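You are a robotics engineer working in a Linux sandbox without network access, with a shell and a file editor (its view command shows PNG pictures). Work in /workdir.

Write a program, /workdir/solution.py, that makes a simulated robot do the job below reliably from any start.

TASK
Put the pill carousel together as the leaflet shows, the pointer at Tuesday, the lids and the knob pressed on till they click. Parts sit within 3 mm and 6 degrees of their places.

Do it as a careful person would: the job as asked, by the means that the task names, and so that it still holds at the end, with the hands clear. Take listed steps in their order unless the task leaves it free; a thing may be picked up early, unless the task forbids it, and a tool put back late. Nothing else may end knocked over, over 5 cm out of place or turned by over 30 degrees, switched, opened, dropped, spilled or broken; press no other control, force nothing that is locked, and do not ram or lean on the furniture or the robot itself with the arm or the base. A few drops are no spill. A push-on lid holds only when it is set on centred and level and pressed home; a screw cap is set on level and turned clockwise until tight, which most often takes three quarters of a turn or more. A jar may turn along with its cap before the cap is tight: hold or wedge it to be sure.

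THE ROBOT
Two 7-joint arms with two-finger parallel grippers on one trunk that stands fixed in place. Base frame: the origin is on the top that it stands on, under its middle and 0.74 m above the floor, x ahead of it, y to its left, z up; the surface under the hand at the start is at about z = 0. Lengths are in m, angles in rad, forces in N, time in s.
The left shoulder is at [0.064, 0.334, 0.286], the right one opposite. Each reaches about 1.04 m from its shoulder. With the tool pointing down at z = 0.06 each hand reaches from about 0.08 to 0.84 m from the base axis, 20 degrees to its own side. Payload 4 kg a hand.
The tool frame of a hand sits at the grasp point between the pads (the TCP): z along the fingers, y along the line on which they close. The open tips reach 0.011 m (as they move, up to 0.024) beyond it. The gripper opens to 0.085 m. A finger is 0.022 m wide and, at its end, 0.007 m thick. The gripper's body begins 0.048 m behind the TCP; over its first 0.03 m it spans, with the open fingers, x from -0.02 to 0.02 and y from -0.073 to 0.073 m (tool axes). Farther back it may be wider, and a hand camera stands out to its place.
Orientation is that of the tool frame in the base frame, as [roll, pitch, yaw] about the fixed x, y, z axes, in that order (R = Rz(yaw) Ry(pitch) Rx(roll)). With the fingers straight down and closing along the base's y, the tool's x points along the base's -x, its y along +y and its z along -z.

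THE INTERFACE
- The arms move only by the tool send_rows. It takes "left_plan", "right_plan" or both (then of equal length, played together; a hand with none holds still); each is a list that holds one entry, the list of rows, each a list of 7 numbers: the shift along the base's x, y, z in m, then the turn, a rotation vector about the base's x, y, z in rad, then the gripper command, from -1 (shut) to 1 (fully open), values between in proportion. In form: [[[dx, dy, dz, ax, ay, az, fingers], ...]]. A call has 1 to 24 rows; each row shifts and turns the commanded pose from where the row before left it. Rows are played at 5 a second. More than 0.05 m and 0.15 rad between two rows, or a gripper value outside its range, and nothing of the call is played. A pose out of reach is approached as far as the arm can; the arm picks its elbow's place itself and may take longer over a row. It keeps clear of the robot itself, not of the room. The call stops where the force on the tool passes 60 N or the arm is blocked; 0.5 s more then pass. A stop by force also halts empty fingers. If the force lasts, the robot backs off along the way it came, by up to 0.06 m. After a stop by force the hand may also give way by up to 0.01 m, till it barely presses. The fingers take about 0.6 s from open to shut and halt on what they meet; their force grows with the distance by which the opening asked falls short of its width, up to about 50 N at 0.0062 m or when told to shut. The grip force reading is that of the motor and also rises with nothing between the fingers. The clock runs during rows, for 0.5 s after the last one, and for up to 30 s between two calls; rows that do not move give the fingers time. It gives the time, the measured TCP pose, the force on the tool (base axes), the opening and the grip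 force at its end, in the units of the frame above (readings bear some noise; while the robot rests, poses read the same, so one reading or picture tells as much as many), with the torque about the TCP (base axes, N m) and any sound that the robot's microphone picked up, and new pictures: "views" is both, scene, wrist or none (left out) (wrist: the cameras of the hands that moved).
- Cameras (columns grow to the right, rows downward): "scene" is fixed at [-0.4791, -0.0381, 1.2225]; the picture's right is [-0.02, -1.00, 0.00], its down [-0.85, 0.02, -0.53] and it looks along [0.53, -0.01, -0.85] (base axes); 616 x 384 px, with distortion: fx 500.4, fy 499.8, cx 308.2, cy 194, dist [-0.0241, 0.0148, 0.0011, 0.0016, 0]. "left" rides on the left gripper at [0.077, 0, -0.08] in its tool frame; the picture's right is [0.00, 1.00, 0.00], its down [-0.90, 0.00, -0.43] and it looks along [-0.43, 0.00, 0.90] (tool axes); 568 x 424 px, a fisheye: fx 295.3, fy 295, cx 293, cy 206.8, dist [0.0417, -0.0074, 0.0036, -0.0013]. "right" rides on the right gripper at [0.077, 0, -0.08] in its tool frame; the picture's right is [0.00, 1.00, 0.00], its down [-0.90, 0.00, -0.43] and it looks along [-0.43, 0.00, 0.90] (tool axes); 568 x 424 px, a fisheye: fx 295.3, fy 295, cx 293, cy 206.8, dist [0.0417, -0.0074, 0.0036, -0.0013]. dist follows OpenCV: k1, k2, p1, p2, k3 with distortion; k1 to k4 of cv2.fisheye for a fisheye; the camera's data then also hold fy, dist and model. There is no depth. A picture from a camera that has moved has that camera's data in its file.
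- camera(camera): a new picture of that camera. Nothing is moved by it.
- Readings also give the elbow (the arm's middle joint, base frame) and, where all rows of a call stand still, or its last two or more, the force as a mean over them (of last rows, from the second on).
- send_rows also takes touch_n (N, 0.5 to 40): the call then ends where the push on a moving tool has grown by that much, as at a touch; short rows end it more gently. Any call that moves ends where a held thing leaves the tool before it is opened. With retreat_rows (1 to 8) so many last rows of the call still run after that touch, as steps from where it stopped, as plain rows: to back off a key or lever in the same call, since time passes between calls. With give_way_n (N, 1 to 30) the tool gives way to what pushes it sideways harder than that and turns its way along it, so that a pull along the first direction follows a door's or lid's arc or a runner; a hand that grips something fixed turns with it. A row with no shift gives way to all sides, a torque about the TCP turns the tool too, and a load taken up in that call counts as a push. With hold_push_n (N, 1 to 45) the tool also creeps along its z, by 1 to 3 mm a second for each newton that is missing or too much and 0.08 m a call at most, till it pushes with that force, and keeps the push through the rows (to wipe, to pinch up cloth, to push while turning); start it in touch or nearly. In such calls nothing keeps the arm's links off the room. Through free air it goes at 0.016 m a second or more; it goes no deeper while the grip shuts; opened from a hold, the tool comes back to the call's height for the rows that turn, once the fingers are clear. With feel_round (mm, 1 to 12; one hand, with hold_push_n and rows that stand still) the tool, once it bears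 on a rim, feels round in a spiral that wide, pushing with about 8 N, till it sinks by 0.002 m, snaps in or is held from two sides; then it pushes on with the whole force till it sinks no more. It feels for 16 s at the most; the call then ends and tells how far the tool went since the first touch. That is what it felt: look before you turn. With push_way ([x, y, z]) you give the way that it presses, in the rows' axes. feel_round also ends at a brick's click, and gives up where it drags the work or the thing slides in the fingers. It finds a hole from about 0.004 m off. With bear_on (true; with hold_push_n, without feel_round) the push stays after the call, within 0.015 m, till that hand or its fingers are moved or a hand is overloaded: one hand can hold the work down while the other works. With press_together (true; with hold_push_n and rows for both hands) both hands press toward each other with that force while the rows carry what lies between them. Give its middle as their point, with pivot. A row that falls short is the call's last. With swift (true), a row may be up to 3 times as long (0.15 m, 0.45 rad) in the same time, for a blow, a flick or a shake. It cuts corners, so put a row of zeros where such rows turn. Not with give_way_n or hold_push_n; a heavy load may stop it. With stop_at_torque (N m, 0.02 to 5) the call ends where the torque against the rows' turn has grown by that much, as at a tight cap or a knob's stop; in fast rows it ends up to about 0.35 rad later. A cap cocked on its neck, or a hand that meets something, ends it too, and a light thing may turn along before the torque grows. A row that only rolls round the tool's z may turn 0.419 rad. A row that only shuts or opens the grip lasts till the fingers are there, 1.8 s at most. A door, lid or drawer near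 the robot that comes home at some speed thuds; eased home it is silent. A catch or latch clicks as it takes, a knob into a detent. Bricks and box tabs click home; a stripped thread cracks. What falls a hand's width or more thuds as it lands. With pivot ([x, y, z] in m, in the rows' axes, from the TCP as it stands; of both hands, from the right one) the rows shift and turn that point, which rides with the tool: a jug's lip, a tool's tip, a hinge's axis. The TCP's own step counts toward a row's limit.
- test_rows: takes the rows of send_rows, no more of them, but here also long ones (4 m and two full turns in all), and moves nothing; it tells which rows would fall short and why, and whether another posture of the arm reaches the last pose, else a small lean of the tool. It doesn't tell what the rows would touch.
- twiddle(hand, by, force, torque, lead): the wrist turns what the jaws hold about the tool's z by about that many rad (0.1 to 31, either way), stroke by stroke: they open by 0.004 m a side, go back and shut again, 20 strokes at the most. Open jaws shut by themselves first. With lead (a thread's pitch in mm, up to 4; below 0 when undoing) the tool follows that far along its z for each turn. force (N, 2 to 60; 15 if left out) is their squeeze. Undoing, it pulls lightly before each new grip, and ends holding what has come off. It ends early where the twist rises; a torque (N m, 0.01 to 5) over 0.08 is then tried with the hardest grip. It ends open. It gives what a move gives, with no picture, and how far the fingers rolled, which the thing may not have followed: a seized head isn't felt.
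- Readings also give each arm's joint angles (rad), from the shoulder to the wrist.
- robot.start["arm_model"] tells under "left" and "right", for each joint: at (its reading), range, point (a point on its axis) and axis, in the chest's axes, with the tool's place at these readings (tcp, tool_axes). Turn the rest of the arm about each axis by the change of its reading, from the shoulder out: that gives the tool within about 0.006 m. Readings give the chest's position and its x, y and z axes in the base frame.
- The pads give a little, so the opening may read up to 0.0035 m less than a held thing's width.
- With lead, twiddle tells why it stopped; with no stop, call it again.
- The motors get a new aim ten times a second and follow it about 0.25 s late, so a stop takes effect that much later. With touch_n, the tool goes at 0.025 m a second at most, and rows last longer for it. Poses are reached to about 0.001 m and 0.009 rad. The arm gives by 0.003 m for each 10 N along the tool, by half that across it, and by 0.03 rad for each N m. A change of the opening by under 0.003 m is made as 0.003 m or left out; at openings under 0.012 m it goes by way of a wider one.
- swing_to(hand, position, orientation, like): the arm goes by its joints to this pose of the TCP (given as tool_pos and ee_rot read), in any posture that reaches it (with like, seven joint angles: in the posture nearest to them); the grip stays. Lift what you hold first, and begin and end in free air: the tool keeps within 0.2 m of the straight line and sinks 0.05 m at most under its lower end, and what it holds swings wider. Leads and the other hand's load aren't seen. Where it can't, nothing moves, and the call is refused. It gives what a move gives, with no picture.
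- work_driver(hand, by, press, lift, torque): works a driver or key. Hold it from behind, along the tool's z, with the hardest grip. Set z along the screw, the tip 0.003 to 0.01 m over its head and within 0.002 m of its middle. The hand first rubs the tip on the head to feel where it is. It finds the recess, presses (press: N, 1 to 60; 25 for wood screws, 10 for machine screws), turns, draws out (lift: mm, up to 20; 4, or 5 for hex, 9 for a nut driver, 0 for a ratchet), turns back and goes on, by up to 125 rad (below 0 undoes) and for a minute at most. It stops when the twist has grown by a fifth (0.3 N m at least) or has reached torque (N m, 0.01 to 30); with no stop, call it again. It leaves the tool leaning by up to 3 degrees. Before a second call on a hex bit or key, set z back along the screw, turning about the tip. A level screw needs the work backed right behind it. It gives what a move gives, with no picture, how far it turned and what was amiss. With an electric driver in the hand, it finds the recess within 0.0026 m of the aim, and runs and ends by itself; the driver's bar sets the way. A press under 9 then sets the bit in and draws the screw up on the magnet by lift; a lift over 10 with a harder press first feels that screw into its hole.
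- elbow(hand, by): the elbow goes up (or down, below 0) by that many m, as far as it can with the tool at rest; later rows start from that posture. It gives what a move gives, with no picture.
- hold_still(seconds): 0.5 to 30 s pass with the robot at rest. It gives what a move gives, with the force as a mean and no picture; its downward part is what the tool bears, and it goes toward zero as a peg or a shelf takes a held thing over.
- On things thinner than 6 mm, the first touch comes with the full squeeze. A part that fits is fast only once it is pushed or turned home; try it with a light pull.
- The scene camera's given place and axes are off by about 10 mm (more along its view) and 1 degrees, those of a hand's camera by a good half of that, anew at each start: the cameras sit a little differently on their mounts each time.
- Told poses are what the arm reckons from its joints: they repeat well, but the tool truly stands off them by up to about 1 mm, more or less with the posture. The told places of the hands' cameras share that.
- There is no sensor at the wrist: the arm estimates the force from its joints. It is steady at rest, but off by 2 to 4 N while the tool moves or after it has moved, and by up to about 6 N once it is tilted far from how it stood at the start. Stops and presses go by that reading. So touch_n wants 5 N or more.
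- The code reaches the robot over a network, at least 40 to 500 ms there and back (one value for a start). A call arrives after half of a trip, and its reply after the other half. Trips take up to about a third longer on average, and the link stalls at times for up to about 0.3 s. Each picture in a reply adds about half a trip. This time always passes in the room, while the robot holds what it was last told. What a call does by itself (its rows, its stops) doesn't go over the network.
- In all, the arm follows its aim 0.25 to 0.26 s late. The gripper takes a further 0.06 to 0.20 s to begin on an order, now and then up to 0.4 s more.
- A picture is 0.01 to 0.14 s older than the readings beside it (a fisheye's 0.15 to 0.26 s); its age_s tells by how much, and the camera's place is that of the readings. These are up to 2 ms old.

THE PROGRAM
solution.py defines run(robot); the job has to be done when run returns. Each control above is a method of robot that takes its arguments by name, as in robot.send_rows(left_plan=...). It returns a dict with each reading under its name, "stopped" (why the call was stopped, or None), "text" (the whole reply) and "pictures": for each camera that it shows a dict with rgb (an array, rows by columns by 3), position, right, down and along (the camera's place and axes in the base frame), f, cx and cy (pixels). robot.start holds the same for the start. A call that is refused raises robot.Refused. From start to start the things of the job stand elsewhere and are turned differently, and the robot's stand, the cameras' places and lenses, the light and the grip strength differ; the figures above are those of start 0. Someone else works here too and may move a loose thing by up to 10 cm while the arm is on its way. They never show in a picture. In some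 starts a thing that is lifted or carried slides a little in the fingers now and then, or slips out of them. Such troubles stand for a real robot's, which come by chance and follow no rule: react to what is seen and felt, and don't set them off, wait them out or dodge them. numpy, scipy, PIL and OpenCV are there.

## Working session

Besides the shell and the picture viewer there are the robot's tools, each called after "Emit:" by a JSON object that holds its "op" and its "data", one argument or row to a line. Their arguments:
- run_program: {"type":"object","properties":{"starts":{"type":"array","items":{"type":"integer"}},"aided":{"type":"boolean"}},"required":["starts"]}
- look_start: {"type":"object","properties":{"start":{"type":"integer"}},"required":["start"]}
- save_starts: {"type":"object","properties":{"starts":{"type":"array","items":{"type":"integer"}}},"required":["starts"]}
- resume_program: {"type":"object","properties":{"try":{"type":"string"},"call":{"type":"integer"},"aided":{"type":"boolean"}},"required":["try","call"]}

Start 0 reads:
clock: 0.0
left_tool_pos: [0.4562, -0.057, 0.3668]
left_ee_rot: [3.142, 0.0, -3.141]
left_ft_force: [0.0, 0.0, 0.0]
left_moment: [0.0, 0.0, 0.0]
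left_width: 0.0853
left_gripper_force: 0.1
left_joint angles: [0.771, 0.616, 0.0, 0.805, 0.0, 1.721, 2.37]
left_elbow: [0.2379, 0.164, 0.6288]
right_tool_pos: [0.4431, -0.4779, 0.335]
right_ee_rot: [3.142, 0.0, 3.14]
right_ft_force: [0.0, 0.0, 0.0]
right_moment: [0.0, 0.0, 0.0]
right_width: 0.0853
right_gripper_force: 0.1
right_joint angles: [0.304, 0.307, 0.932, 1.513, -0.248, 1.447, -2.508]
right_elbow: [0.1881, -0.2981, 0.6851]
chest position: [0.0, -0.0, 0.286]
chest axes: [[1.0, 0.0, 0.0], [0.0, 1.0, 0.0], [0.0, 0.0, 1.0]]
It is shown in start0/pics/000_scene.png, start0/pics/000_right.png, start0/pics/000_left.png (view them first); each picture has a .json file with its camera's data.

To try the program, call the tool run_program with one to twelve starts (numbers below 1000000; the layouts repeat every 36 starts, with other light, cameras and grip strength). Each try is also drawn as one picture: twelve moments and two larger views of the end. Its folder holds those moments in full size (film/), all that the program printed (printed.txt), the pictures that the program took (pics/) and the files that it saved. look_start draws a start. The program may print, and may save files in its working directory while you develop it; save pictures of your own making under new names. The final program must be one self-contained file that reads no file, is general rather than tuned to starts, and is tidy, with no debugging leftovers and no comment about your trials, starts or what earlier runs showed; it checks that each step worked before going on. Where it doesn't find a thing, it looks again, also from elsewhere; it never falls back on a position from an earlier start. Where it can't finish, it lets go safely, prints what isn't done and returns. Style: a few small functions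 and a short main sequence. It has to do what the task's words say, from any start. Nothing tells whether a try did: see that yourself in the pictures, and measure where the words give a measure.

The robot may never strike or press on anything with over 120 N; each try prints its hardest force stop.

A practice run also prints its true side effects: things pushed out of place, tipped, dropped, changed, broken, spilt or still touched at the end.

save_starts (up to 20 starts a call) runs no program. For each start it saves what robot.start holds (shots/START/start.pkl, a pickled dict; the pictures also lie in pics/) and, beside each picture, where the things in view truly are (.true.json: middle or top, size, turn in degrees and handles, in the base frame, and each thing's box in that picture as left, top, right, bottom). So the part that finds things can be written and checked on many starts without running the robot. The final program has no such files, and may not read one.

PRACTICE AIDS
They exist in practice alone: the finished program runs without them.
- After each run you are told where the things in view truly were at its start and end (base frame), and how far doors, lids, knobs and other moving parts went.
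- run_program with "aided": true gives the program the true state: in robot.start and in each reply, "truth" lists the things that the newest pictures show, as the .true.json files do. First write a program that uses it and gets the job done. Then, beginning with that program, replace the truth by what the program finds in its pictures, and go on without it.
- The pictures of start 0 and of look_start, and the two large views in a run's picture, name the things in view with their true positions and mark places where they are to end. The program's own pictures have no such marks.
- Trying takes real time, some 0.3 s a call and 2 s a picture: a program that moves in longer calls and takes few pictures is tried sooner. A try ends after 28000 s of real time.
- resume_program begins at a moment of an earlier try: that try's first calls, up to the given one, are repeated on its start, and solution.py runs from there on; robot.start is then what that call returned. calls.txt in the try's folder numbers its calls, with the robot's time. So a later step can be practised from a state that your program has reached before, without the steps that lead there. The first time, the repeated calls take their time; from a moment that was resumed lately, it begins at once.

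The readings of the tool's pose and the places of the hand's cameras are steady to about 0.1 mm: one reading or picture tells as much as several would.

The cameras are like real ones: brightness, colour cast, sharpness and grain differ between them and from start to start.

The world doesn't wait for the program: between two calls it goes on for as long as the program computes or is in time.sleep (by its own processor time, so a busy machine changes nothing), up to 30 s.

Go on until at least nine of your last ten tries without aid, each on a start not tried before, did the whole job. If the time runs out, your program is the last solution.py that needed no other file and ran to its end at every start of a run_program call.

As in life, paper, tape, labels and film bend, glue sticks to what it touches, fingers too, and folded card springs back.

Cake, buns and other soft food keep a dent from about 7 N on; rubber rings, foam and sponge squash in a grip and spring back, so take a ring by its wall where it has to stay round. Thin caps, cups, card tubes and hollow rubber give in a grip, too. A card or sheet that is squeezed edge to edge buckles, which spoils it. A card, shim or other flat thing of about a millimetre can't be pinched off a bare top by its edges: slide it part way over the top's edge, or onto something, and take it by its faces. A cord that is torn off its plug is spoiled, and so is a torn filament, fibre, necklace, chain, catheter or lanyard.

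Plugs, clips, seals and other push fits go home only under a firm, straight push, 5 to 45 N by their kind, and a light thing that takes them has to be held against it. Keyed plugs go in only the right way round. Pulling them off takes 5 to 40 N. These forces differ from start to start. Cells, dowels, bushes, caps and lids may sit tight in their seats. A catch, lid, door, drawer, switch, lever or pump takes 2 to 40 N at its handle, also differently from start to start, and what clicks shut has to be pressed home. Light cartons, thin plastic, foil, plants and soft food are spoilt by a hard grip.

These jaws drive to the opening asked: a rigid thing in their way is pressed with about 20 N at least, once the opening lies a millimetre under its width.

```bash
cd /workdir; ls -laR . | head -50; cat start0/pics/*.json; nproc; free -g; python3 -c "import cv2, scipy, numpy, sys; print(cv2.__version__, scipy.__version__, numpy.__version__, sys.version)"; pip list 2>/dev/null
```

```text
.:
total 16
drwxr-xr-x  4 agent agent 4096 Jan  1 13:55 .
drwxr-xr-x 22 root  root  4096 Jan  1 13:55 ..
drwxr-xr-x  2 agent agent 4096 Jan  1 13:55 pics
drwxr-xr-x  3 agent agent 4096 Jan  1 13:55 start0

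./pics:
total 8
drwxr-xr-x 2 agent agent 4096 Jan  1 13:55 .
drwxr-xr-x 4 agent agent 4096 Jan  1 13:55 ..

./start0:
total 12
drwxr-xr-x 3 agent agent 4096 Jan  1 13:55 .
drwxr-xr-x 4 agent agent 4096 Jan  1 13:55 ..
drwxr-xr-x 2 agent agent 4096 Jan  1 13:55 pics

./start0/pics:
total 1108
drwxr-xr-x 2 agent agent   4096 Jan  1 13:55 .
drwxr-xr-x 3 agent agent   4096 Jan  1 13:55 ..
-rw-r--r-- 1 agent agent    274 Jan  1  1970 000_left.json
-rw-r--r-- 1 agent agent 352348 Jan  1  1970 000_left.png
-rw-r--r-- 1 agent agent    269 Jan  1  1970 000_right.json
-rw-r--r-- 1 agent agent 365004 Jan  1  1970 000_right.png
-rw-r--r-- 1 agent agent    279 Jan  1  1970 000_scene.json
-rw-r--r-- 1 agent agent 387948 Jan  1  1970 000_scene.png
{"position": [0.3797, -0.0573, 0.4466], "right": [0.001, 1.0, -0.0005], "down": [0.9026, -0.0008, 0.4305], "along": [0.4305, -0.0009, -0.9026], "f": 295.3, "cx": 293.0, "cy": 206.8, "fy": 295.0, "dist": [0.0417, -0.0074, 0.0036, -0.0013], "model": "fisheye", "age_s": 0.227}{"position": [0.3657, -0.478, 0.4148], "right": [0.0024, 1.0, -0.0001], "down": [0.9029, -0.0021, 0.43], "along": [0.43, -0.0011, -0.9029], "f": 295.3, "cx": 293.0, "cy": 206.8, "fy": 295.0, "dist": [0.0417, -0.0074, 0.0036, -0.0013], "model": "fisheye", "age_s": 0.23}{"position": [-0.4791, -0.0381, 1.2225], "right": [-0.0219, -0.9998, 0.0], "down": [-0.8457, 0.0185, -0.5333], "along": [0.5332, -0.0117, -0.8459], "f": 500.4, "cx": 308.2, "cy": 194.0, "fy": 499.8, "dist": [-0.0241, 0.0148, 0.0011, 0.0016, 0], "model": "radial", "age_s": 0.035}2
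               total        used        free      shared  buff/cache   available
Mem:               3           0           3           0           0           3
Swap:              0           0           0
4.12.0 1.16.1 2.3.5 3.13.15 (main, Aug  5 2026, 12:25:43) [GCC 15.3.0]
```

View /workdir/start0/pics/000_scene.png

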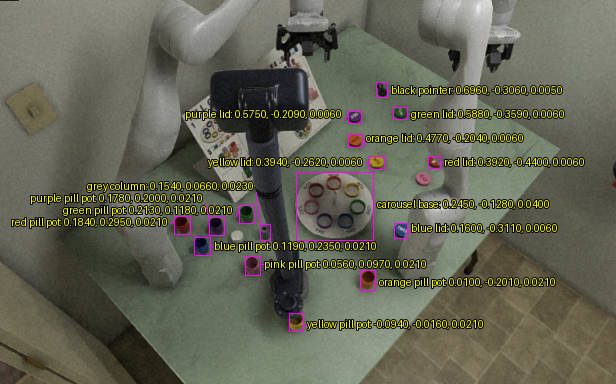

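View /workdir/start0/pics/000_left.png

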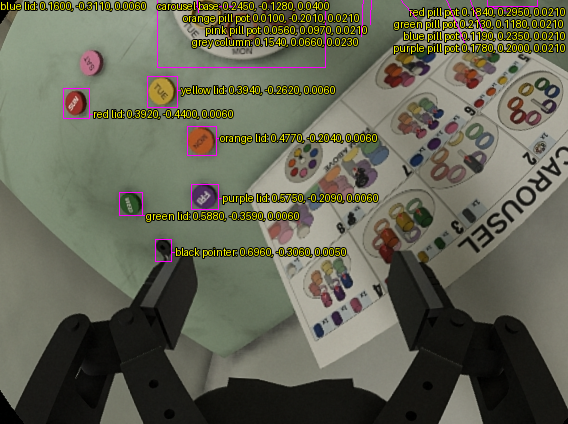

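View /workdir/start0/pics/000_right.png

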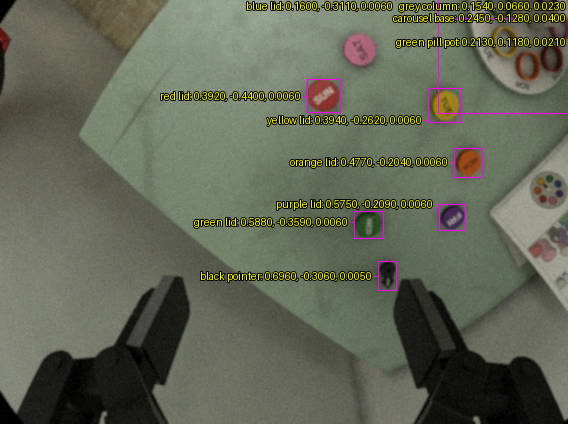

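Emit:
{"op": "save_starts", "data": {
  "starts": [0,1,2,3,4,5,6,7,8,9,10,11,12,13,14,15,16,17,18,19]
}}

```text
shots/0: start.pkl, pics/000_scene.true.json, pics/000_right.true.json, pics/000_left.true.json
shots/1: start.pkl, pics/000_scene.true.json, pics/000_right.true.json, pics/000_left.true.json
shots/2: start.pkl, pics/000_scene.true.json, pics/000_right.true.json, pics/000_left.true.json
shots/3: start.pkl, pics/000_scene.true.json, pics/000_right.true.json, pics/000_left.true.json
shots/4: start.pkl, pics/000_scene.true.json, pics/000_right.true.json, pics/000_left.true.json
shots/5: start.pkl, pics/000_scene.true.json, pics/000_right.true.json, pics/000_left.true.json
shots/6: start.pkl, pics/000_scene.true.json, pics/000_right.true.json, pics/000_left.true.json
shots/7: start.pkl, pics/000_scene.true.json, pics/000_right.true.json, pics/000_left.true.json
shots/8: start.pkl, pics/000_scene.true.json, pics/000_right.true.json, pics/000_left.true.json
shots/9: start.pkl, pics/000_scene.true.json, pics/000_right.true.json, pics/000_left.true.json
shots/10: start.pkl, pics/000_scene.true.json, pics/000_right.true.json, pics/000_left.true.json
shots/11: start.pkl, pics/000_scene.true.json, pics/000_right.true.json, pics/000_left.true.json
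shots/12: start.pkl, pics/000_scene.true.json, pics/000_right.true.json, pics/000_left.true.json
shots/13: start.pkl, pics/000_scene.true.json, pics/000_right.true.json, pics/000_left.true.json
shots/14: start.pkl, pics/000_scene.true.json, pics/000_right.true.json, pics/000_left.true.json
shots/15: start.pkl, pics/000_scene.true.json, pics/000_right.true.json, pics/000_left.true.json
shots/16: start.pkl, pics/000_scene.true.json, pics/000_right.true.json, pics/000_left.true.json
shots/17: start.pkl, pics/000_scene.true.json, pics/000_right.true.json, pics/000_left.true.json
shots/18: start.pkl, pics/000_scene.true.json, pics/000_right.true.json, pics/000_left.true.json
shots/19: start.pkl, pics/000_scene.true.json, pics/000_right.true.json, pics/000_left.true.json
```

Emit:
{"op": "look_start", "data": {
  "start": 1
}}

```text
clock: 0.0
left_tool_pos: [0.4919, 0.2313, 0.2754]
left_ee_rot: [-3.141, 0.0, -3.141]
left_ft_force: [0.0, 0.0, 0.0]
left_moment: [0.0, 0.0, 0.0]
left_width: 0.0851
left_gripper_force: 0.0
left_joint angles: [-0.332, 0.48, -0.857, 1.513, 0.368, 1.318, 2.58]
left_elbow: [0.237, 0.399, 0.6612]
right_tool_pos: [0.3625, -0.0999, 0.3439]
right_ee_rot: [3.141, 0.0, 3.141]
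right_ft_force: [0.0, 0.0, 0.0]
right_moment: [0.0, 0.0, 0.0]
right_width: 0.0851
right_gripper_force: 0.0
right_joint angles: [0.358, 0.183, -0.354, 1.548, 0.065, 1.421, 2.426]
right_elbow: [0.132, -0.309, 0.7]
chest position: [0.0001, -0.0001, 0.2857]
chest axes: [[1.0, 0.0004, 0.0], [-0.0004, 1.0, 0.0], [0.0, 0.0, 1.0]]
pictures: runs/002_start1/pics/000_scene.png, runs/002_start1/pics/000_right.png, runs/002_start1/pics/000_left.png
```

```bash
cd /workdir; ls -R shots/0; python3 - <<'E'
import pickle, json
d=pickle.load(open('shots/0/start.pkl','rb'))
for k,v in d.items():
    if k=='pictures':
        for c,p in v.items():
            print(c,{kk:(vv if kk!='rgb' else vv.shape) for kk,vv in p.items()})
    else: print(k,repr(v))
for c in ['scene','left','right']:
    print(c)
    t=json.load(open(f'shots/0/pics/000_{c}.true.json'))
    if isinstance(t,list):
        for x in t: print(x)
    else: print(t)
E
```

```text
shots/0:
pics
start.pkl

shots/0/pics:
000_left.json
000_left.png
000_left.true.json
000_right.json
000_right.png
000_right.true.json
000_scene.json
000_scene.png
000_scene.true.json
stopped None
text 'clock: 0.0\nleft_tool_pos: [0.4562, -0.057, 0.3668]\nleft_ee_rot: [3.142, 0.0, -3.141]\nleft_ft_force: [0.0, 0.0, 0.0]\nleft_moment: [0.0, 0.0, 0.0]\nleft_width: 0.0853\nleft_gripper_force: 0.1\nleft_joint angles: [0.771, 0.616, 0.0, 0.805, 0.0, 1.721, 2.37]\nleft_elbow: [0.2379, 0.164, 0.6288]\nright_tool_pos: [0.4431, -0.4779, 0.335]\nright_ee_rot: [3.142, 0.0, 3.14]\nright_ft_force: [0.0, 0.0, 0.0]\nright_moment: [0.0, 0.0, 0.0]\nright_width: 0.0853\nright_gripper_force: 0.1\nright_joint angles: [0.304, 0.307, 0.932, 1.513, -0.248, 1.447, -2.508]\nright_elbow: [0.1881, -0.2981, 0.6851]\nchest position: [0.0, -0.0, 0.286]\nchest axes: [[1.0, 0.0, 0.0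], [0.0, 1.0, 0.0], [0.0, 0.0, 1.0]]'
clock 0.0
left_tool_pos [0.4562, -0.057, 0.3668]
left_ee_rot [3.142, 0.0, -3.141]
left_ft_force [0.0, 0.0, 0.0]
left_moment [0.0, 0.0, 0.0]
left_width 0.0853
left_gripper_force 0.1
left_joint angles [0.771, 0.616, 0.0, 0.805, 0.0, 1.721, 2.37]
left_elbow [0.2379, 0.164, 0.6288]
right_tool_pos [0.4431, -0.4779, 0.335]
right_ee_rot [3.142, 0.0, 3.14]
right_ft_force [0.0, 0.0, 0.0]
right_moment [0.0, 0.0, 0.0]
right_width 0.0853
right_gripper_force 0.1
right_joint angles [0.304, 0.307, 0.932, 1.513, -0.248, 1.447, -2.508]
right_elbow [0.1881, -0.2981, 0.6851]
chest position [0.0, -0.0, 0.286]
chest axes [[1.0, 0.0, 0.0], [0.0, 1.0, 0.0], [0.0, 0.0, 1.0]]
scene {'position': array([-0.4791, -0.0381,  1.2225]), 'right': array([-0.0219, -0.9998,  0.    ]), 'down': array([-0.8457,  0.0185, -0.5333]), 'along': array([ 0.5332, -0.0117, -0.8459]), 'f': 500.4, 'cx': 308.2, 'cy': 194.0, 'fy': 499.8, 'dist': array([-0.0241,  0.0148,  0.0011,  0.0016,  0.    ]), 'model': 'radial', 'age_s': 0.035, 'rgb': (384, 616, 3)}
right {'position': array([ 0.3657, -0.478 ,  0.4148]), 'right': array([ 2.4e-03,  1.0e+00, -1.0e-04]), 'down': array([ 0.9029, -0.0021,  0.43  ]), 'along': array([ 0.43  , -0.0011, -0.9029]), 'f': 295.3, 'cx': 293.0, 'cy': 206.8, 'fy': 295.0, 'dist': array([ 0.0417, -0.0074,  0.0036, -0.0013]), 'model': 'fisheye', 'age_s': 0.23, 'rgb': (424, 568, 3)}
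left {'position': array([ 0.3797, -0.0573,  0.4466]), 'right': array([ 1.e-03,  1.e+00, -5.e-04]), 'down': array([ 9.026e-01, -8.000e-04,  4.305e-01]), 'along': array([ 4.305e-01, -9.000e-04, -9.026e-01]), 'f': 295.3, 'cx': 293.0, 'cy': 206.8, 'fy': 295.0, 'dist': array([ 0.0417, -0.0074,  0.0036, -0.0013]), 'model': 'fisheye', 'age_s': 0.227, 'rgb': (424, 568, 3)}
arm_model {'left': {'at': [0.77144, 0.61558, 0.00052, 0.80529, -0.00035, 1.72072, 2.37086], 'range': [[-3.05433, 3.05433], [-2.19911, 2.19911], [-3.05433, 3.05433], [0.03491, 2.53073], [-3.05433, 3.05433], [-2.04204, 2.04204], [-3.05433, 3.05433]], 'point': [[0.06, 0.33, -0.1283], [0.0637, 0.3339, 0.0], [0.1553, 0.2537, 0.1718], [0.2379, 0.1645, 0.3436], [0.3813, 0.0163, 0.3747], [0.4563, -0.0568, 0.3905], [0.4562, -0.057, 0.2231]], 'axis': [[0.0, 0.0, -1.0], [0.6972, 0.7169, 0.0], [0.414, -0.4026, 0.8164], [0.6968, 0.7173, 0.0003], [0.7092, -0.689, 0.1494], [0.6968, 0.7172, 0.0], [0.0, 0.0, -1.0]], 'slides': [False, False, False, False, False, False, False], 'tcp': [0.4562, -0.057, 0.081], 'tool_axes': [[-1.0, 0.0003, 0.0], [0.0003, 1.0, 0.0], [0.0, 0.0, -1.0]]}, 'right': {'at': [0.30351, 0.30735, 0.93131, 1.51233, -0.24714, 1.44653, -2.50786], 'range': [[-3.05433, 3.05433], [-2.19911, 2.19911], [-3.05433, 3.05433], [0.03491, 2.53073], [-3.05433, 3.05433], [-2.04204, 2.04204], [-3.05433, 3.05433]], 'point': [[0.06, -0.33, -0.1283], [0.0616, -0.3351, 0.0], [0.1242, -0.3222, 0.2006], [0.1885, -0.2981, 0.3995], [0.3583, -0.4159, 0.372], [0.443, -0.4782, 0.3589], [0.443, -0.478, 0.1914]], 'axis': [[0.0, 0.0, 1.0], [-0.2989, 0.9543, 0.0], [-0.2886, -0.0904, -0.9532], [0.5516, 0.798, -0.2427], [-0.7981, 0.5895, 0.1245], [0.5941, 0.8044, 0.0], [0.0005, -0.0003, 1.0]], 'slides': [False, False, False, False, False, False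, False], 'tcp': [0.443, -0.4779, 0.0494], 'tool_axes': [[-1.0, 0.0024, 0.0005], [0.0024, 1.0, 0.0003], [-0.0005, 0.0003, -1.0]]}}
scene
{'time_s': 0.0, 'things': [{'name': 'carousel base', 'centre': [0.245, -0.128, 0.04], 'size': [0.22, 0.22, 0.081], 'yaw': 37.0, 'tilt': 0, 'foot_top_z': [0.0, 0.081], 'box': [296, 172, 373, 240]}, {'name': 'red pill pot', 'centre': [0.184, 0.295, 0.021], 'size': [0.036, 0.036, 0.042], 'yaw': 140.0, 'tilt': 0, 'foot_top_z': [0.0, 0.042], 'box': [174, 216, 190, 234]}, {'name': 'orange pill pot', 'centre': [0.01, -0.201, 0.021], 'size': [0.036, 0.036, 0.042], 'yaw': 167.0, 'tilt': 0, 'foot_top_z': [0.0, 0.042], 'box': [360, 270, 375, 290]}, {'name': 'yellow pill pot', 'centre': [-0.094, -0.016, 0.021], 'size': [0.036, 0.036, 0.042], 'yaw': 45.0, 'tilt': 0, 'foot_top_z': [0.0, 0.042], 'box': [289, 313, 303, 331]}, {'name': 'green pill pot', 'centre': [0.213, 0.118, 0.021], 'size': [0.036, 0.036, 0.042], 'yaw': -120.0, 'tilt': 0, 'foot_top_z': [0.0, 0.042], 'box': [239, 205, 254, 223]}, {'name': 'blue pill pot', 'centre': [0.119, 0.235, 0.021], 'size': [0.036, 0.036, 0.042], 'yaw': -94.0, 'tilt': 0, 'foot_top_z': [0.0, 0.042], 'box': [194, 237, 210, 255]}, {'name': 'purple pill pot', 'centre': [0.178, 0.2, 0.021], 'size': [0.036, 0.036, 0.042], 'yaw': 148.0, 'tilt': 0, 'foot_top_z': [0.0, 0.042], 'box': [209, 217, 224, 235]}, {'name': 'pink pill pot', 'centre': [0.056, 0.097, 0.021], 'size': [0.036, 0.036, 0.042], 'yaw': 32.0, 'tilt': 0, 'foot_top_z': [0.0, 0.042], 'box': [245, 256, 260, 275]}, {'name': 'grey column', 'centre': [0.154, 0.066, 0.023], 'size': [0.024, 0.024, 0.046], 'yaw': 88.0, 'tilt': 0, 'foot_top_z': [0.0, 0.046], 'box': [260, 224, 270, 240]}, {'name': 'black pointer', 'centre': [0.696, -0.306, 0.005], 'size': [0.03, 0.062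, 0.009], 'yaw': 102.0, 'tilt': 0, 'foot_top_z': [0.0, 0.009], 'box': [376, 82, 387, 97]}, {'name': 'red lid', 'centre': [0.392, -0.44, 0.006], 'size': [0.043, 0.043, 0.012], 'yaw': 129.0, 'tilt': 0, 'foot_top_z': [0.0, 0.012], 'box': [428, 156, 440, 168]}, {'name': 'orange lid', 'centre': [0.477, -0.204, 0.006], 'size': [0.043, 0.043, 0.012], 'yaw': -49.0, 'tilt': 0, 'foot_top_z': [0.0, 0.012], 'box': [348, 134, 362, 147]}, {'name': 'yellow lid', 'centre': [0.394, -0.262, 0.006], 'size': [0.043, 0.043, 0.012], 'yaw': 37.0, 'tilt': 0, 'foot_top_z': [0.0, 0.012], 'box': [369, 156, 384, 169]}, {'name': 'green lid', 'centre': [0.588, -0.359, 0.006], 'size': [0.043, 0.043, 0.012], 'yaw': 5.0, 'tilt': 0, 'foot_top_z': [0.0, 0.012], 'box': [393, 107, 407, 119]}, {'name': 'blue lid', 'centre': [0.16, -0.311, 0.006], 'size': [0.043, 0.043, 0.012], 'yaw': 58.0, 'tilt': 0, 'foot_top_z': [0.0, 0.012], 'box': [394, 223, 407, 238]}, {'name': 'purple lid', 'centre': [0.575, -0.209, 0.006], 'size': [0.043, 0.043, 0.012], 'yaw': -45.0, 'tilt': 0, 'foot_top_z': [0.0, 0.012], 'box': [348, 111, 361, 123]}]}
left
{'time_s': 0.0, 'things': [{'name': 'carousel base', 'centre': [0.245, -0.128, 0.04], 'size': [0.22, 0.22, 0.081], 'yaw': 37.0, 'tilt': 0, 'foot_top_z': [0.0, 0.081], 'box': [157, -82, 325, 67]}, {'name': 'red pill pot', 'centre': [0.184, 0.295, 0.021], 'size': [0.036, 0.036, 0.042], 'yaw': 140.0, 'tilt': 0, 'foot_top_z': [0.0, 0.042], 'box': [487, -42, 537, 6]}, {'name': 'orange pill pot', 'centre': [0.01, -0.201, 0.021], 'size': [0.036, 0.036, 0.042], 'yaw': 167.0, 'tilt': 0, 'foot_top_z': [0.0, 0.042], 'box': [183, -137, 214, -121]}, {'name': 'yellow pill pot', 'centre': [-0.094, -0.016, 0.021], 'size': [0.036, 0.036, 0.042], 'yaw': 45.0, 'tilt': 0, 'foot_top_z': [0.0, 0.042]},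 {'name': 'green pill pot', 'centre': [0.213, 0.118, 0.021], 'size': [0.036, 0.036, 0.042], 'yaw': -120.0, 'tilt': 0, 'foot_top_z': [0.0, 0.042], 'box': [394, -47, 438, -8]}, {'name': 'blue pill pot', 'centre': [0.119, 0.235, 0.021], 'size': [0.036, 0.036, 0.042], 'yaw': -94.0, 'tilt': 0, 'foot_top_z': [0.0, 0.042], 'box': [454, -88, 510, -39]}, {'name': 'purple pill pot', 'centre': [0.178, 0.2, 0.021], 'size': [0.036, 0.036, 0.042], 'yaw': 148.0, 'tilt': 0, 'foot_top_z': [0.0, 0.042], 'box': [440, -59, 489, -15]}, {'name': 'pink pill pot', 'centre': [0.056, 0.097, 0.021], 'size': [0.036, 0.036, 0.042], 'yaw': 32.0, 'tilt': 0, 'foot_top_z': [0.0, 0.042], 'box': [374, -136, 425, -96]}, {'name': 'grey column', 'centre': [0.154, 0.066, 0.023], 'size': [0.024, 0.024, 0.046], 'yaw': 88.0, 'tilt': 0, 'foot_top_z': [0.0, 0.046], 'box': [365, -85, 400, -52]}, {'name': 'black pointer', 'centre': [0.696, -0.306, 0.005], 'size': [0.03, 0.062, 0.009], 'yaw': 102.0, 'tilt': 0, 'foot_top_z': [0.0, 0.009], 'box': [155, 239, 171, 261]}, {'name': 'red lid', 'centre': [0.392, -0.44, 0.006], 'size': [0.043, 0.043, 0.012], 'yaw': 129.0, 'tilt': 0, 'foot_top_z': [0.0, 0.012], 'box': [63, 88, 89, 118]}, {'name': 'orange lid', 'centre': [0.477, -0.204, 0.006], 'size': [0.043, 0.043, 0.012], 'yaw': -49.0, 'tilt': 0, 'foot_top_z': [0.0, 0.012], 'box': [187, 126, 216, 155]}, {'name': 'yellow lid', 'centre': [0.394, -0.262, 0.006], 'size': [0.043, 0.043, 0.012], 'yaw': 37.0, 'tilt': 0, 'foot_top_z': [0.0, 0.012], 'box': [147, 76, 177, 107]}, {'name': 'green lid', 'centre': [0.588, -0.359, 0.006], 'size': [0.043, 0.043, 0.012], 'yaw': 5.0, 'tilt': 0, 'foot_top_z': [0.0, 0.012], 'box': [119, 192, 142, 215]}, {'name': 'blue lid', 'centre': [0.16, -0.311, 0.006], 'size': [0.043, 0.043, 0.012], 'yaw':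 58.0, 'tilt': 0, 'foot_top_z': [0.0, 0.012], 'box': [111, -63, 150, -26]}, {'name': 'purple lid', 'centre': [0.575, -0.209, 0.006], 'size': [0.043, 0.043, 0.012], 'yaw': -45.0, 'tilt': 0, 'foot_top_z': [0.0, 0.012], 'box': [191, 184, 218, 209]}]}
right
{'time_s': 0.0, 'things': [{'name': 'carousel base', 'centre': [0.245, -0.128, 0.04], 'size': [0.22, 0.22, 0.081], 'yaw': 37.0, 'tilt': 0, 'foot_top_z': [0.0, 0.081], 'box': [438, -71, 597, 113]}, {'name': 'red pill pot', 'centre': [0.184, 0.295, 0.021], 'size': [0.036, 0.036, 0.042], 'yaw': 140.0, 'tilt': 0, 'foot_top_z': [0.0, 0.042]}, {'name': 'orange pill pot', 'centre': [0.01, -0.201, 0.021], 'size': [0.036, 0.036, 0.042], 'yaw': 167.0, 'tilt': 0, 'foot_top_z': [0.0, 0.042]}, {'name': 'yellow pill pot', 'centre': [-0.094, -0.016, 0.021], 'size': [0.036, 0.036, 0.042], 'yaw': 45.0, 'tilt': 0, 'foot_top_z': [0.0, 0.042]}, {'name': 'green pill pot', 'centre': [0.213, 0.118, 0.021], 'size': [0.036, 0.036, 0.042], 'yaw': -120.0, 'tilt': 0, 'foot_top_z': [0.0, 0.042], 'box': [599, 27, 624, 62]}, {'name': 'blue pill pot', 'centre': [0.119, 0.235, 0.021], 'size': [0.036, 0.036, 0.042], 'yaw': -94.0, 'tilt': 0, 'foot_top_z': [0.0, 0.042]}, {'name': 'purple pill pot', 'centre': [0.178, 0.2, 0.021], 'size': [0.036, 0.036, 0.042], 'yaw': 148.0, 'tilt': 0, 'foot_top_z': [0.0, 0.042]}, {'name': 'pink pill pot', 'centre': [0.056, 0.097, 0.021], 'size': [0.036, 0.036, 0.042], 'yaw': 32.0, 'tilt': 0, 'foot_top_z': [0.0, 0.042]}, {'name': 'grey column', 'centre': [0.154, 0.066, 0.023], 'size': [0.024, 0.024, 0.046], 'yaw': 88.0, 'tilt': 0, 'foot_top_z': [0.0, 0.046], 'box': [586, -9, 611, 23]}, {'name': 'black pointer', 'centre': [0.696, -0.306, 0.005], 'size': [0.03, 0.062, 0.009], 'yaw': 102.0, 'tilt': 0, 'foot_top_z': [0.0, 0.009],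 'box': [378, 261, 396, 290]}, {'name': 'red lid', 'centre': [0.392, -0.44, 0.006], 'size': [0.043, 0.043, 0.012], 'yaw': 129.0, 'tilt': 0, 'foot_top_z': [0.0, 0.012], 'box': [307, 79, 340, 112]}, {'name': 'orange lid', 'centre': [0.477, -0.204, 0.006], 'size': [0.043, 0.043, 0.012], 'yaw': -49.0, 'tilt': 0, 'foot_top_z': [0.0, 0.012], 'box': [454, 148, 482, 177]}, {'name': 'yellow lid', 'centre': [0.394, -0.262, 0.006], 'size': [0.043, 0.043, 0.012], 'yaw': 37.0, 'tilt': 0, 'foot_top_z': [0.0, 0.012], 'box': [428, 88, 461, 122]}, {'name': 'green lid', 'centre': [0.588, -0.359, 0.006], 'size': [0.043, 0.043, 0.012], 'yaw': 5.0, 'tilt': 0, 'foot_top_z': [0.0, 0.012], 'box': [354, 211, 383, 238]}, {'name': 'blue lid', 'centre': [0.16, -0.311, 0.006], 'size': [0.043, 0.043, 0.012], 'yaw': 58.0, 'tilt': 0, 'foot_top_z': [0.0, 0.012], 'box': [399, -77, 443, -38]}, {'name': 'purple lid', 'centre': [0.575, -0.209, 0.006], 'size': [0.043, 0.043, 0.012], 'yaw': -45.0, 'tilt': 0, 'foot_top_z': [0.0, 0.012], 'box': [439, 204, 465, 230]}]}
```

View /workdir/runs/002_start1/pics/000_scene.png

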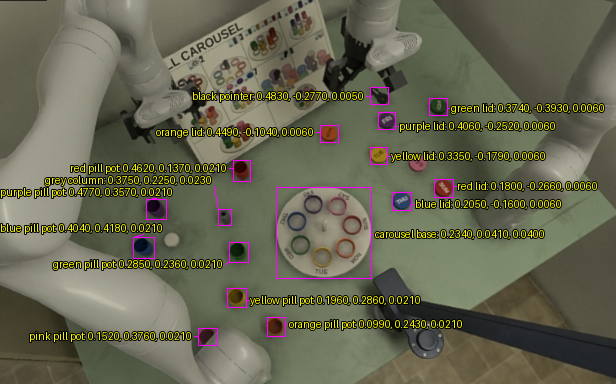

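View /workdir/runs/002_start1/pics/000_left.png

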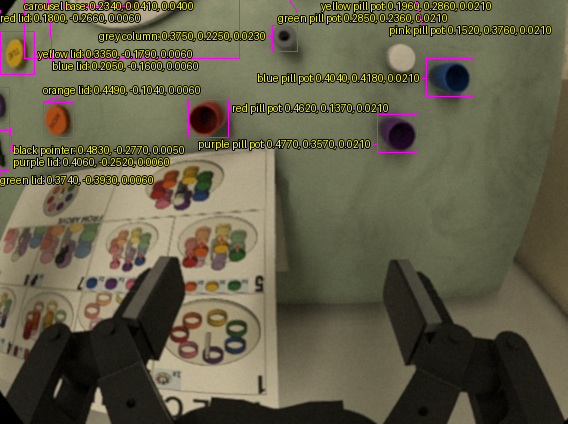

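View /workdir/runs/002_start1/pics/000_right.png

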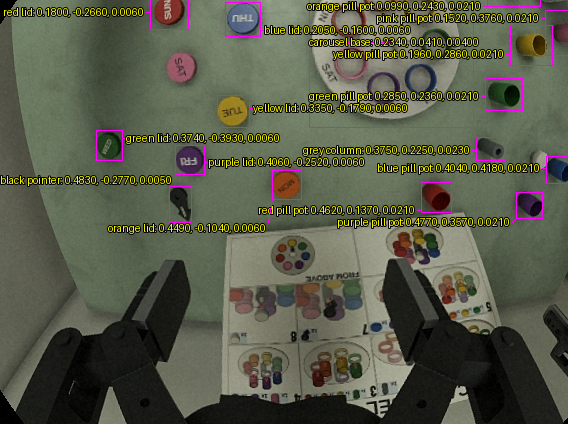

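```bash
cd /workdir; mkdir -p v; python3 - <<'E'
import pickle, cv2, numpy as np
for g in range(2):
    ims=[]
    for s in range(g*9,g*9+9):
        d=pickle.load(open(f'shots/{s}/start.pkl','rb'))
        im=d['pictures']['scene']['rgb'][:,:,::-1].copy()
        cv2.putText(im,str(s),(5,20),0,0.7,(0,255,255),2)
        ims.append(im)
    cv2.imwrite(f'v/scenes{g}.png',np.vstack([np.hstack(ims[i*3:i*3+3]) for i in range(3)]))
for s in range(20):
    d=pickle.load(open(f'shots/{s}/start.pkl','rb'))
    print(s,d['left_tool_pos'],d['right_tool_pos'],d['chest position'],d['pictures']['scene']['position'],d['pictures']['scene']['f'],d['pictures']['left']['f'],d['pictures']['left']['rgb'].shape, d['pictures']['scene']['rgb'].shape)
E
```

```text
0 [0.4562, -0.057, 0.3668] [0.4431, -0.4779, 0.335] [0.0, -0.0, 0.286] [-0.4791 -0.0381  1.2225] 500.4 295.3 (424, 568, 3) (384, 616, 3)
1 [0.4919, 0.2313, 0.2754] [0.3625, -0.0999, 0.3439] [0.0001, -0.0001, 0.2857] [-0.0187  0.2291  1.0454] 463.0 295.3 (424, 568, 3) (384, 616, 3)
2 [0.4686, 0.2754, 0.2818] [0.428, -0.1681, 0.3063] [-0.0, 0.0, 0.2858] [-0.0078  0.1625  1.0373] 480.2 295.3 (424, 568, 3) (384, 616, 3)
3 [0.4211, 0.1821, 0.325] [0.4976, -0.2192, 0.274] [0.0, -0.0002, 0.2857] [-0.0712 -0.1834  1.0623] 478.4 295.3 (424, 568, 3) (384, 616, 3)
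4 [0.4202, 0.3456, 0.325] [0.3735, -0.0371, 0.2871] [0.0002, 0.0001, 0.2858] [-0.0627 -0.0907  1.112 ] 481.2 295.3 (424, 568, 3) (384, 616, 3)
5 [0.3686, 0.0763, 0.3286] [0.4869, -0.2408, 0.2656] [0.0002, 0.0, 0.2857] [-0.0974 -0.0169  1.0409] 500.4 295.3 (424, 568, 3) (384, 616, 3)
6 [0.4554, 0.0652, 0.367] [0.4844, -0.2454, 0.3263] [0.0001, 0.0001, 0.2859] [ 0.0169 -0.0072  1.0898] 500.4 295.3 (424, 568, 3) (384, 616, 3)
7 [0.428, 0.1676, 0.3438] [0.4858, -0.2443, 0.2918] [0.0001, -0.0002, 0.2859] [0.0763 0.0047 1.1391] 407.7 295.3 (424, 568, 3) (384, 616, 3)
8 [0.4525, 0.0835, 0.3423] [0.4784, -0.2572, 0.2888] [0.0001, 0.0002, 0.2859] [-0.1731  0.0506  1.1155] 392.1 295.3 (424, 568, 3) (384, 616, 3)
9 [0.4492, 0.3066, 0.2581] [0.4511, -0.0896, 0.3114] [0.0001, -0.0002, 0.2858] [-0.0962 -0.0062  1.1193] 496.6 295.3 (424, 568, 3) (384, 616, 3)
10 [0.3684, 0.0777, 0.3569] [0.4517, -0.3656, 0.3026] [0.0, 0.0, 0.2858] [-0.1709 -0.057   1.4431] 500.4 295.3 (424, 568, 3) (384, 616, 3)
11 [0.4579, 0.2934, 0.2701] [0.4278, -0.1682, 0.3244] [0.0001, -0.0002, 0.2857] [ 0.0696 -0.1229  1.0874] 485.9 295.3 (424, 568, 3) (384, 616, 3)
12 [0.4282, 0.3863, 0.3556] [0.3737, -0.043, 0.3282] [-0.0001, -0.0001, 0.2855] [-0.0268  0.9308  0.6747] 403.2 295.3 (424, 568, 3) (384, 616, 3)
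13 [0.4867, 0.3424, 0.3342] [0.4509, -0.0875, 0.3017] [-0.0002, -0.0001, 0.2855] [-0.1794 -0.3725  0.781 ] 400.9 295.3 (424, 568, 3) (384, 616, 3)
14 [0.4046, 0.2187, 0.3599] [0.3678, -0.0805, 0.3441] [0.0002, -0.0, 0.2857] [-0.1189  0.8258  0.3539] 500.4 295.3 (424, 568, 3) (384, 616, 3)
15 [0.4233, 0.1781, 0.259] [0.4348, -0.1496, 0.3136] [0.0, -0.0001, 0.2859] [-0.0767 -0.032   1.1062] 500.4 295.3 (424, 568, 3) (384, 616, 3)
16 [0.4654, 0.2816, 0.3382] [0.4301, -0.1618, 0.3219] [0.0001, 0.0, 0.2858] [ 0.0245 -0.107   1.0825] 416.3 295.3 (424, 568, 3) (384, 616, 3)
17 [0.4111, 0.5495, 0.3292] [0.3748, 0.0241, 0.2719] [-0.0, -0.0001, 0.2857] [-0.1085  0.2069  1.4416] 500.4 295.3 (424, 568, 3) (384, 616, 3)
18 [0.4452, 0.1149, 0.2919] [0.4884, -0.4033, 0.2811] [-0.0, -0.0001, 0.286] [-0.0184  0.1662  1.0299] 412.5 295.3 (424, 568, 3) (384, 616, 3)
19 [0.4788, 0.4053, 0.3633] [0.5354, -0.0911, 0.2692] [0.0001, 0.0, 0.2858] [-0.0089  0.0393  1.1439] 500.4 295.3 (424, 568, 3) (384, 616, 3)
```

View /workdir/v/scenes0.png

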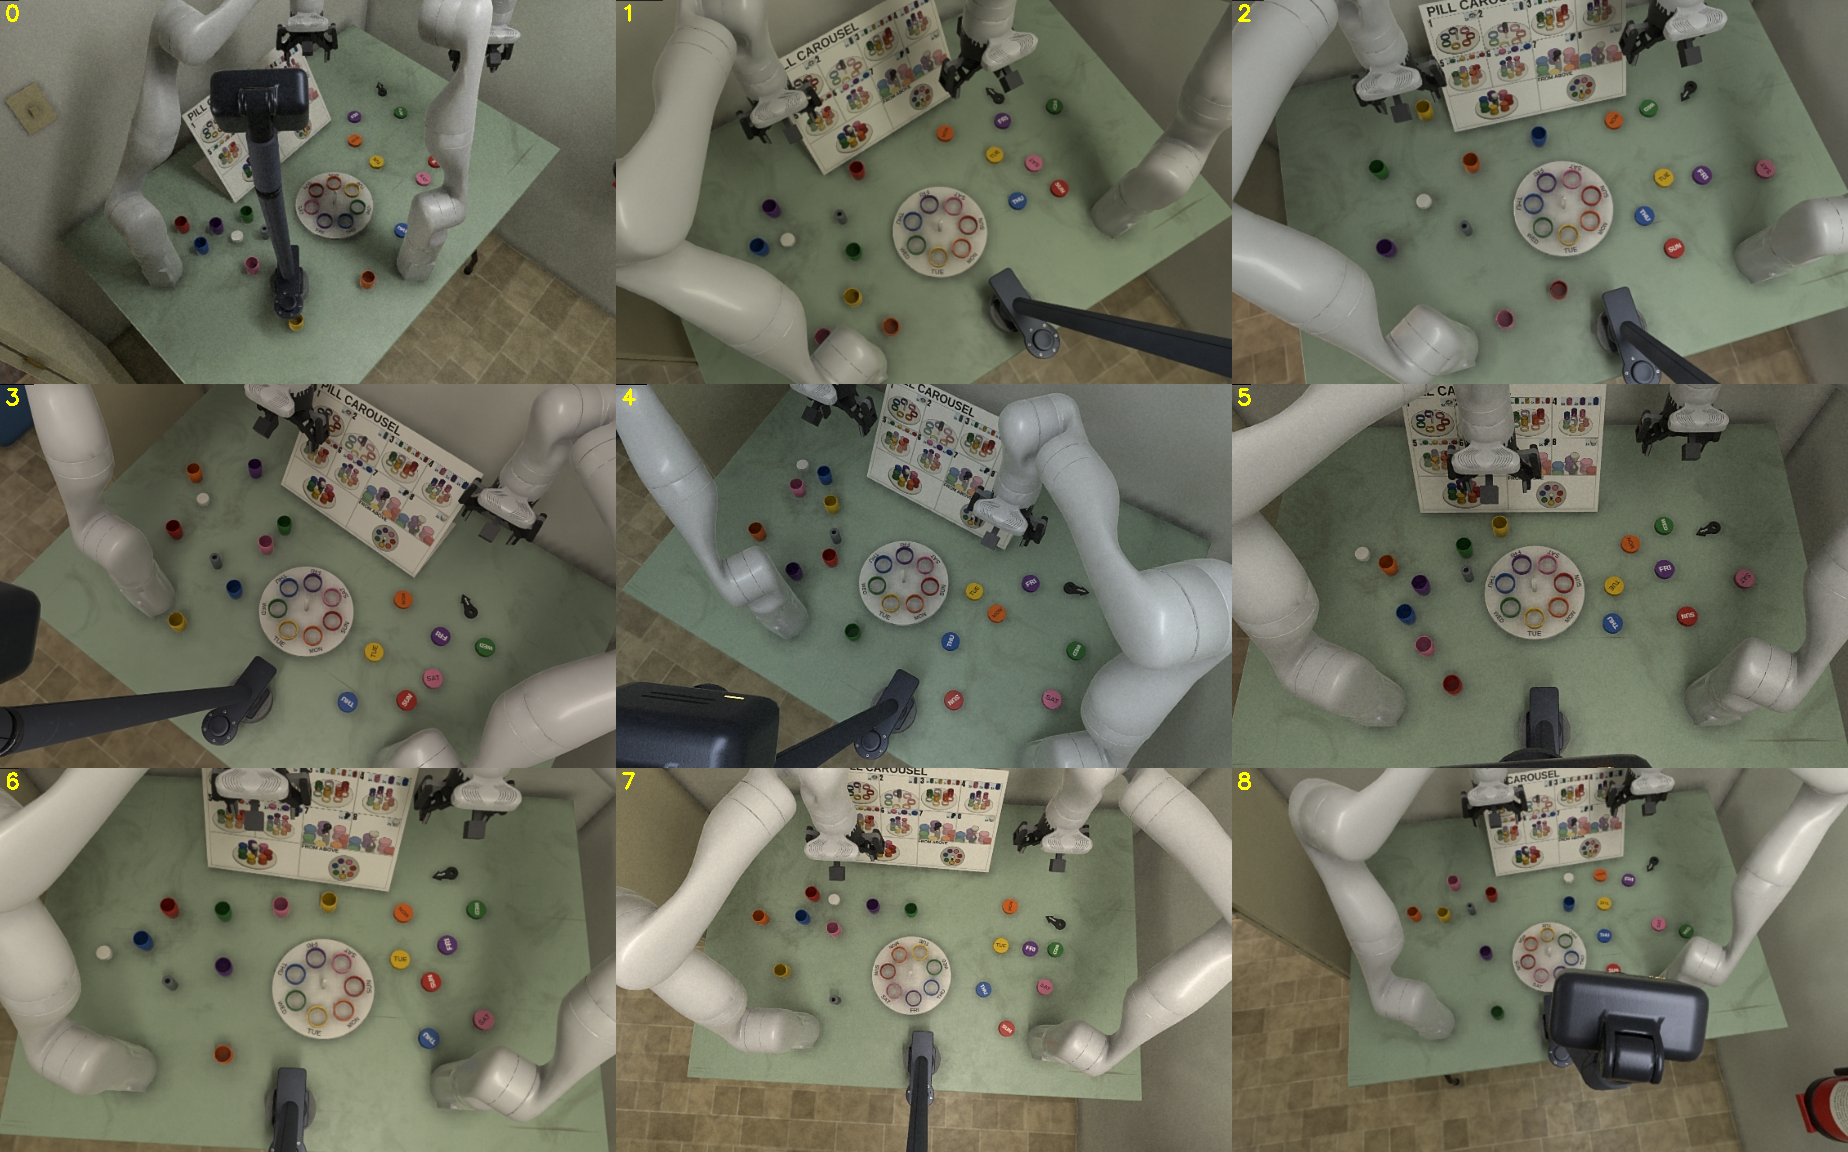

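View /workdir/v/scenes1.png

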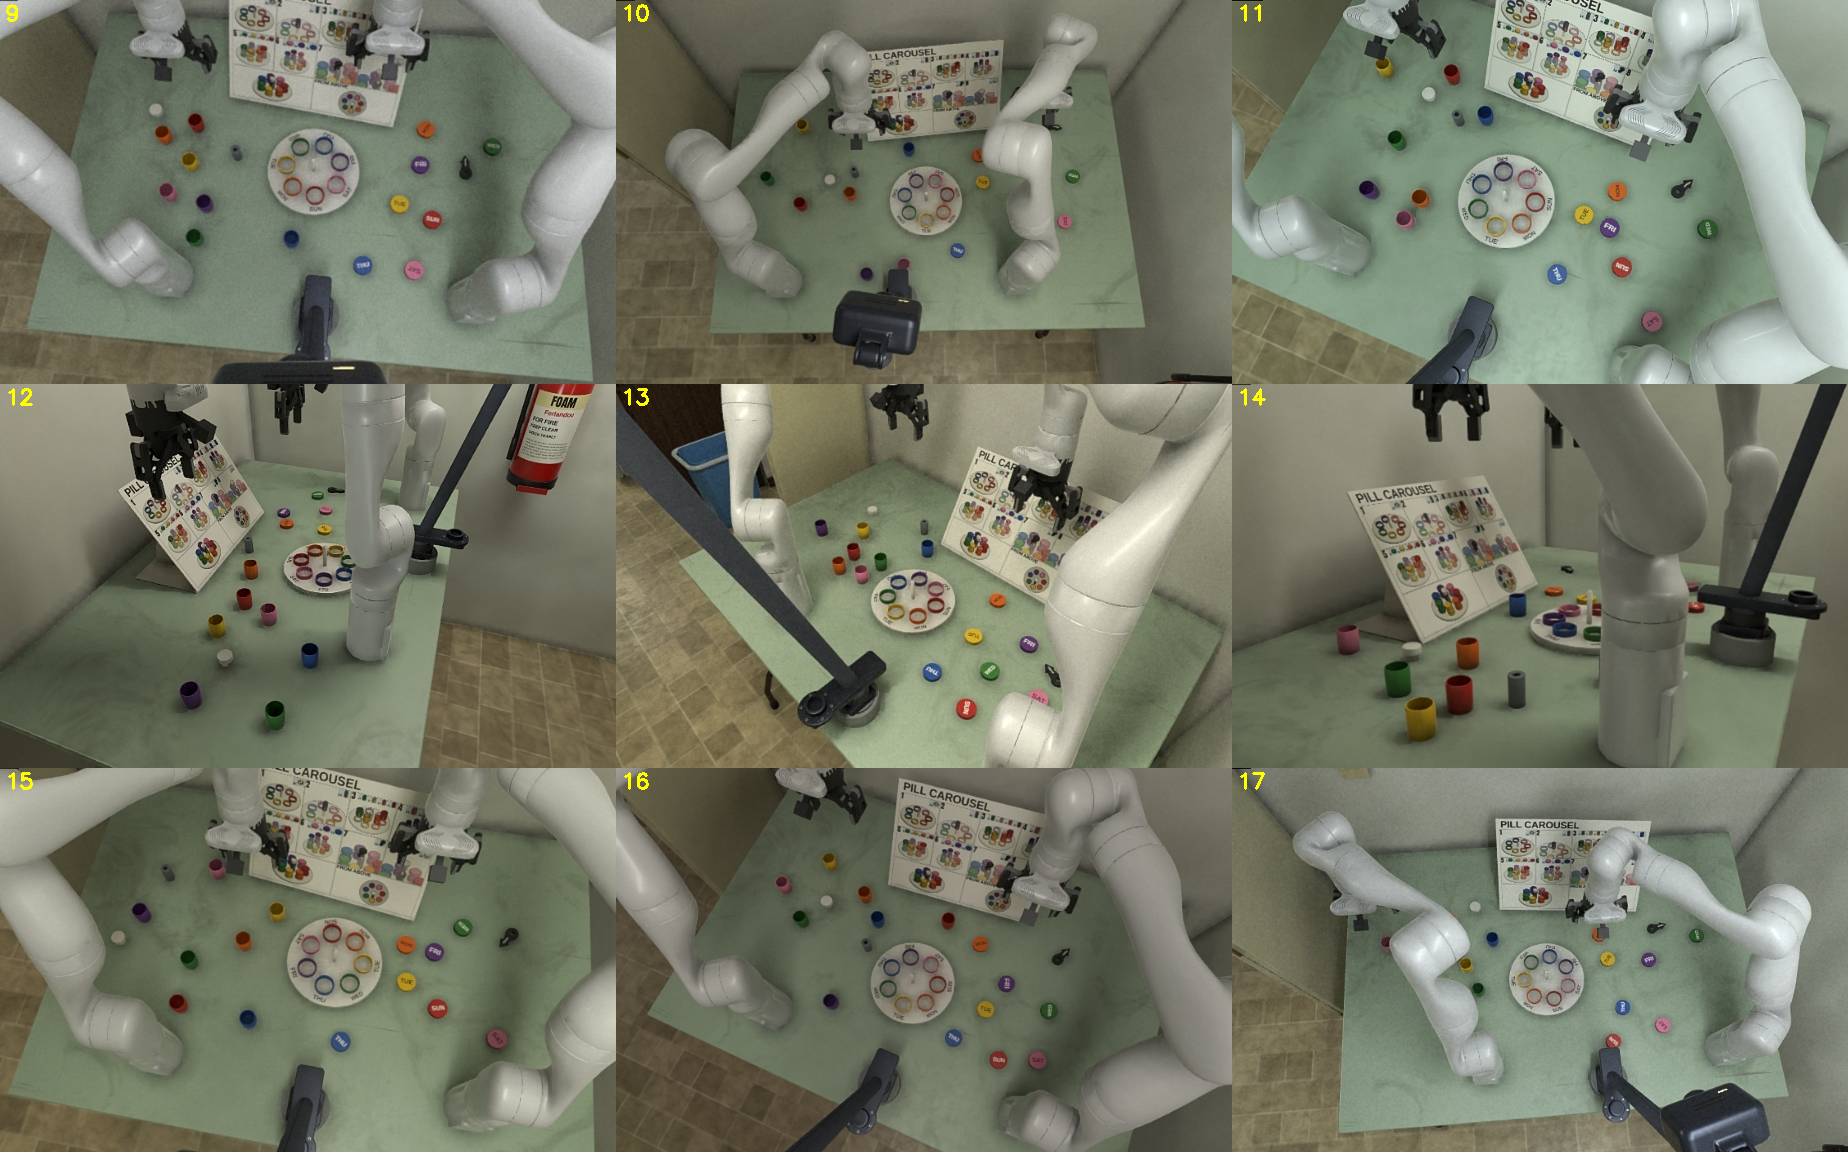

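Emit:
{"op": "save_starts", "data": {
  "starts": [20,21,22,23,24,25,26,27,28,29,30,31,32,33,34,35]
}}

```text
shots/20: start.pkl, pics/000_scene.true.json, pics/000_right.true.json, pics/000_left.true.json
shots/21: start.pkl, pics/000_scene.true.json, pics/000_right.true.json, pics/000_left.true.json
shots/22: start.pkl, pics/000_scene.true.json, pics/000_right.true.json, pics/000_left.true.json
shots/23: start.pkl, pics/000_scene.true.json, pics/000_right.true.json, pics/000_left.true.json
shots/24: start.pkl, pics/000_scene.true.json, pics/000_right.true.json, pics/000_left.true.json
shots/25: start.pkl, pics/000_scene.true.json, pics/000_right.true.json, pics/000_left.true.json
shots/26: start.pkl, pics/000_scene.true.json, pics/000_right.true.json, pics/000_left.true.json
shots/27: start.pkl, pics/000_scene.true.json, pics/000_right.true.json, pics/000_left.true.json
shots/28: start.pkl, pics/000_scene.true.json, pics/000_right.true.json, pics/000_left.true.json
shots/29: start.pkl, pics/000_scene.true.json, pics/000_right.true.json, pics/000_left.true.json
shots/30: start.pkl, pics/000_scene.true.json, pics/000_right.true.json, pics/000_left.true.json
shots/31: start.pkl, pics/000_scene.true.json, pics/000_right.true.json, pics/000_left.true.json
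shots/32: start.pkl, pics/000_scene.true.json, pics/000_right.true.json, pics/000_left.true.json
shots/33: start.pkl, pics/000_scene.true.json, pics/000_right.true.json, pics/000_left.true.json
shots/34: start.pkl, pics/000_scene.true.json, pics/000_right.true.json, pics/000_left.true.json
shots/35: start.pkl, pics/000_scene.true.json, pics/000_right.true.json, pics/000_left.true.json
```

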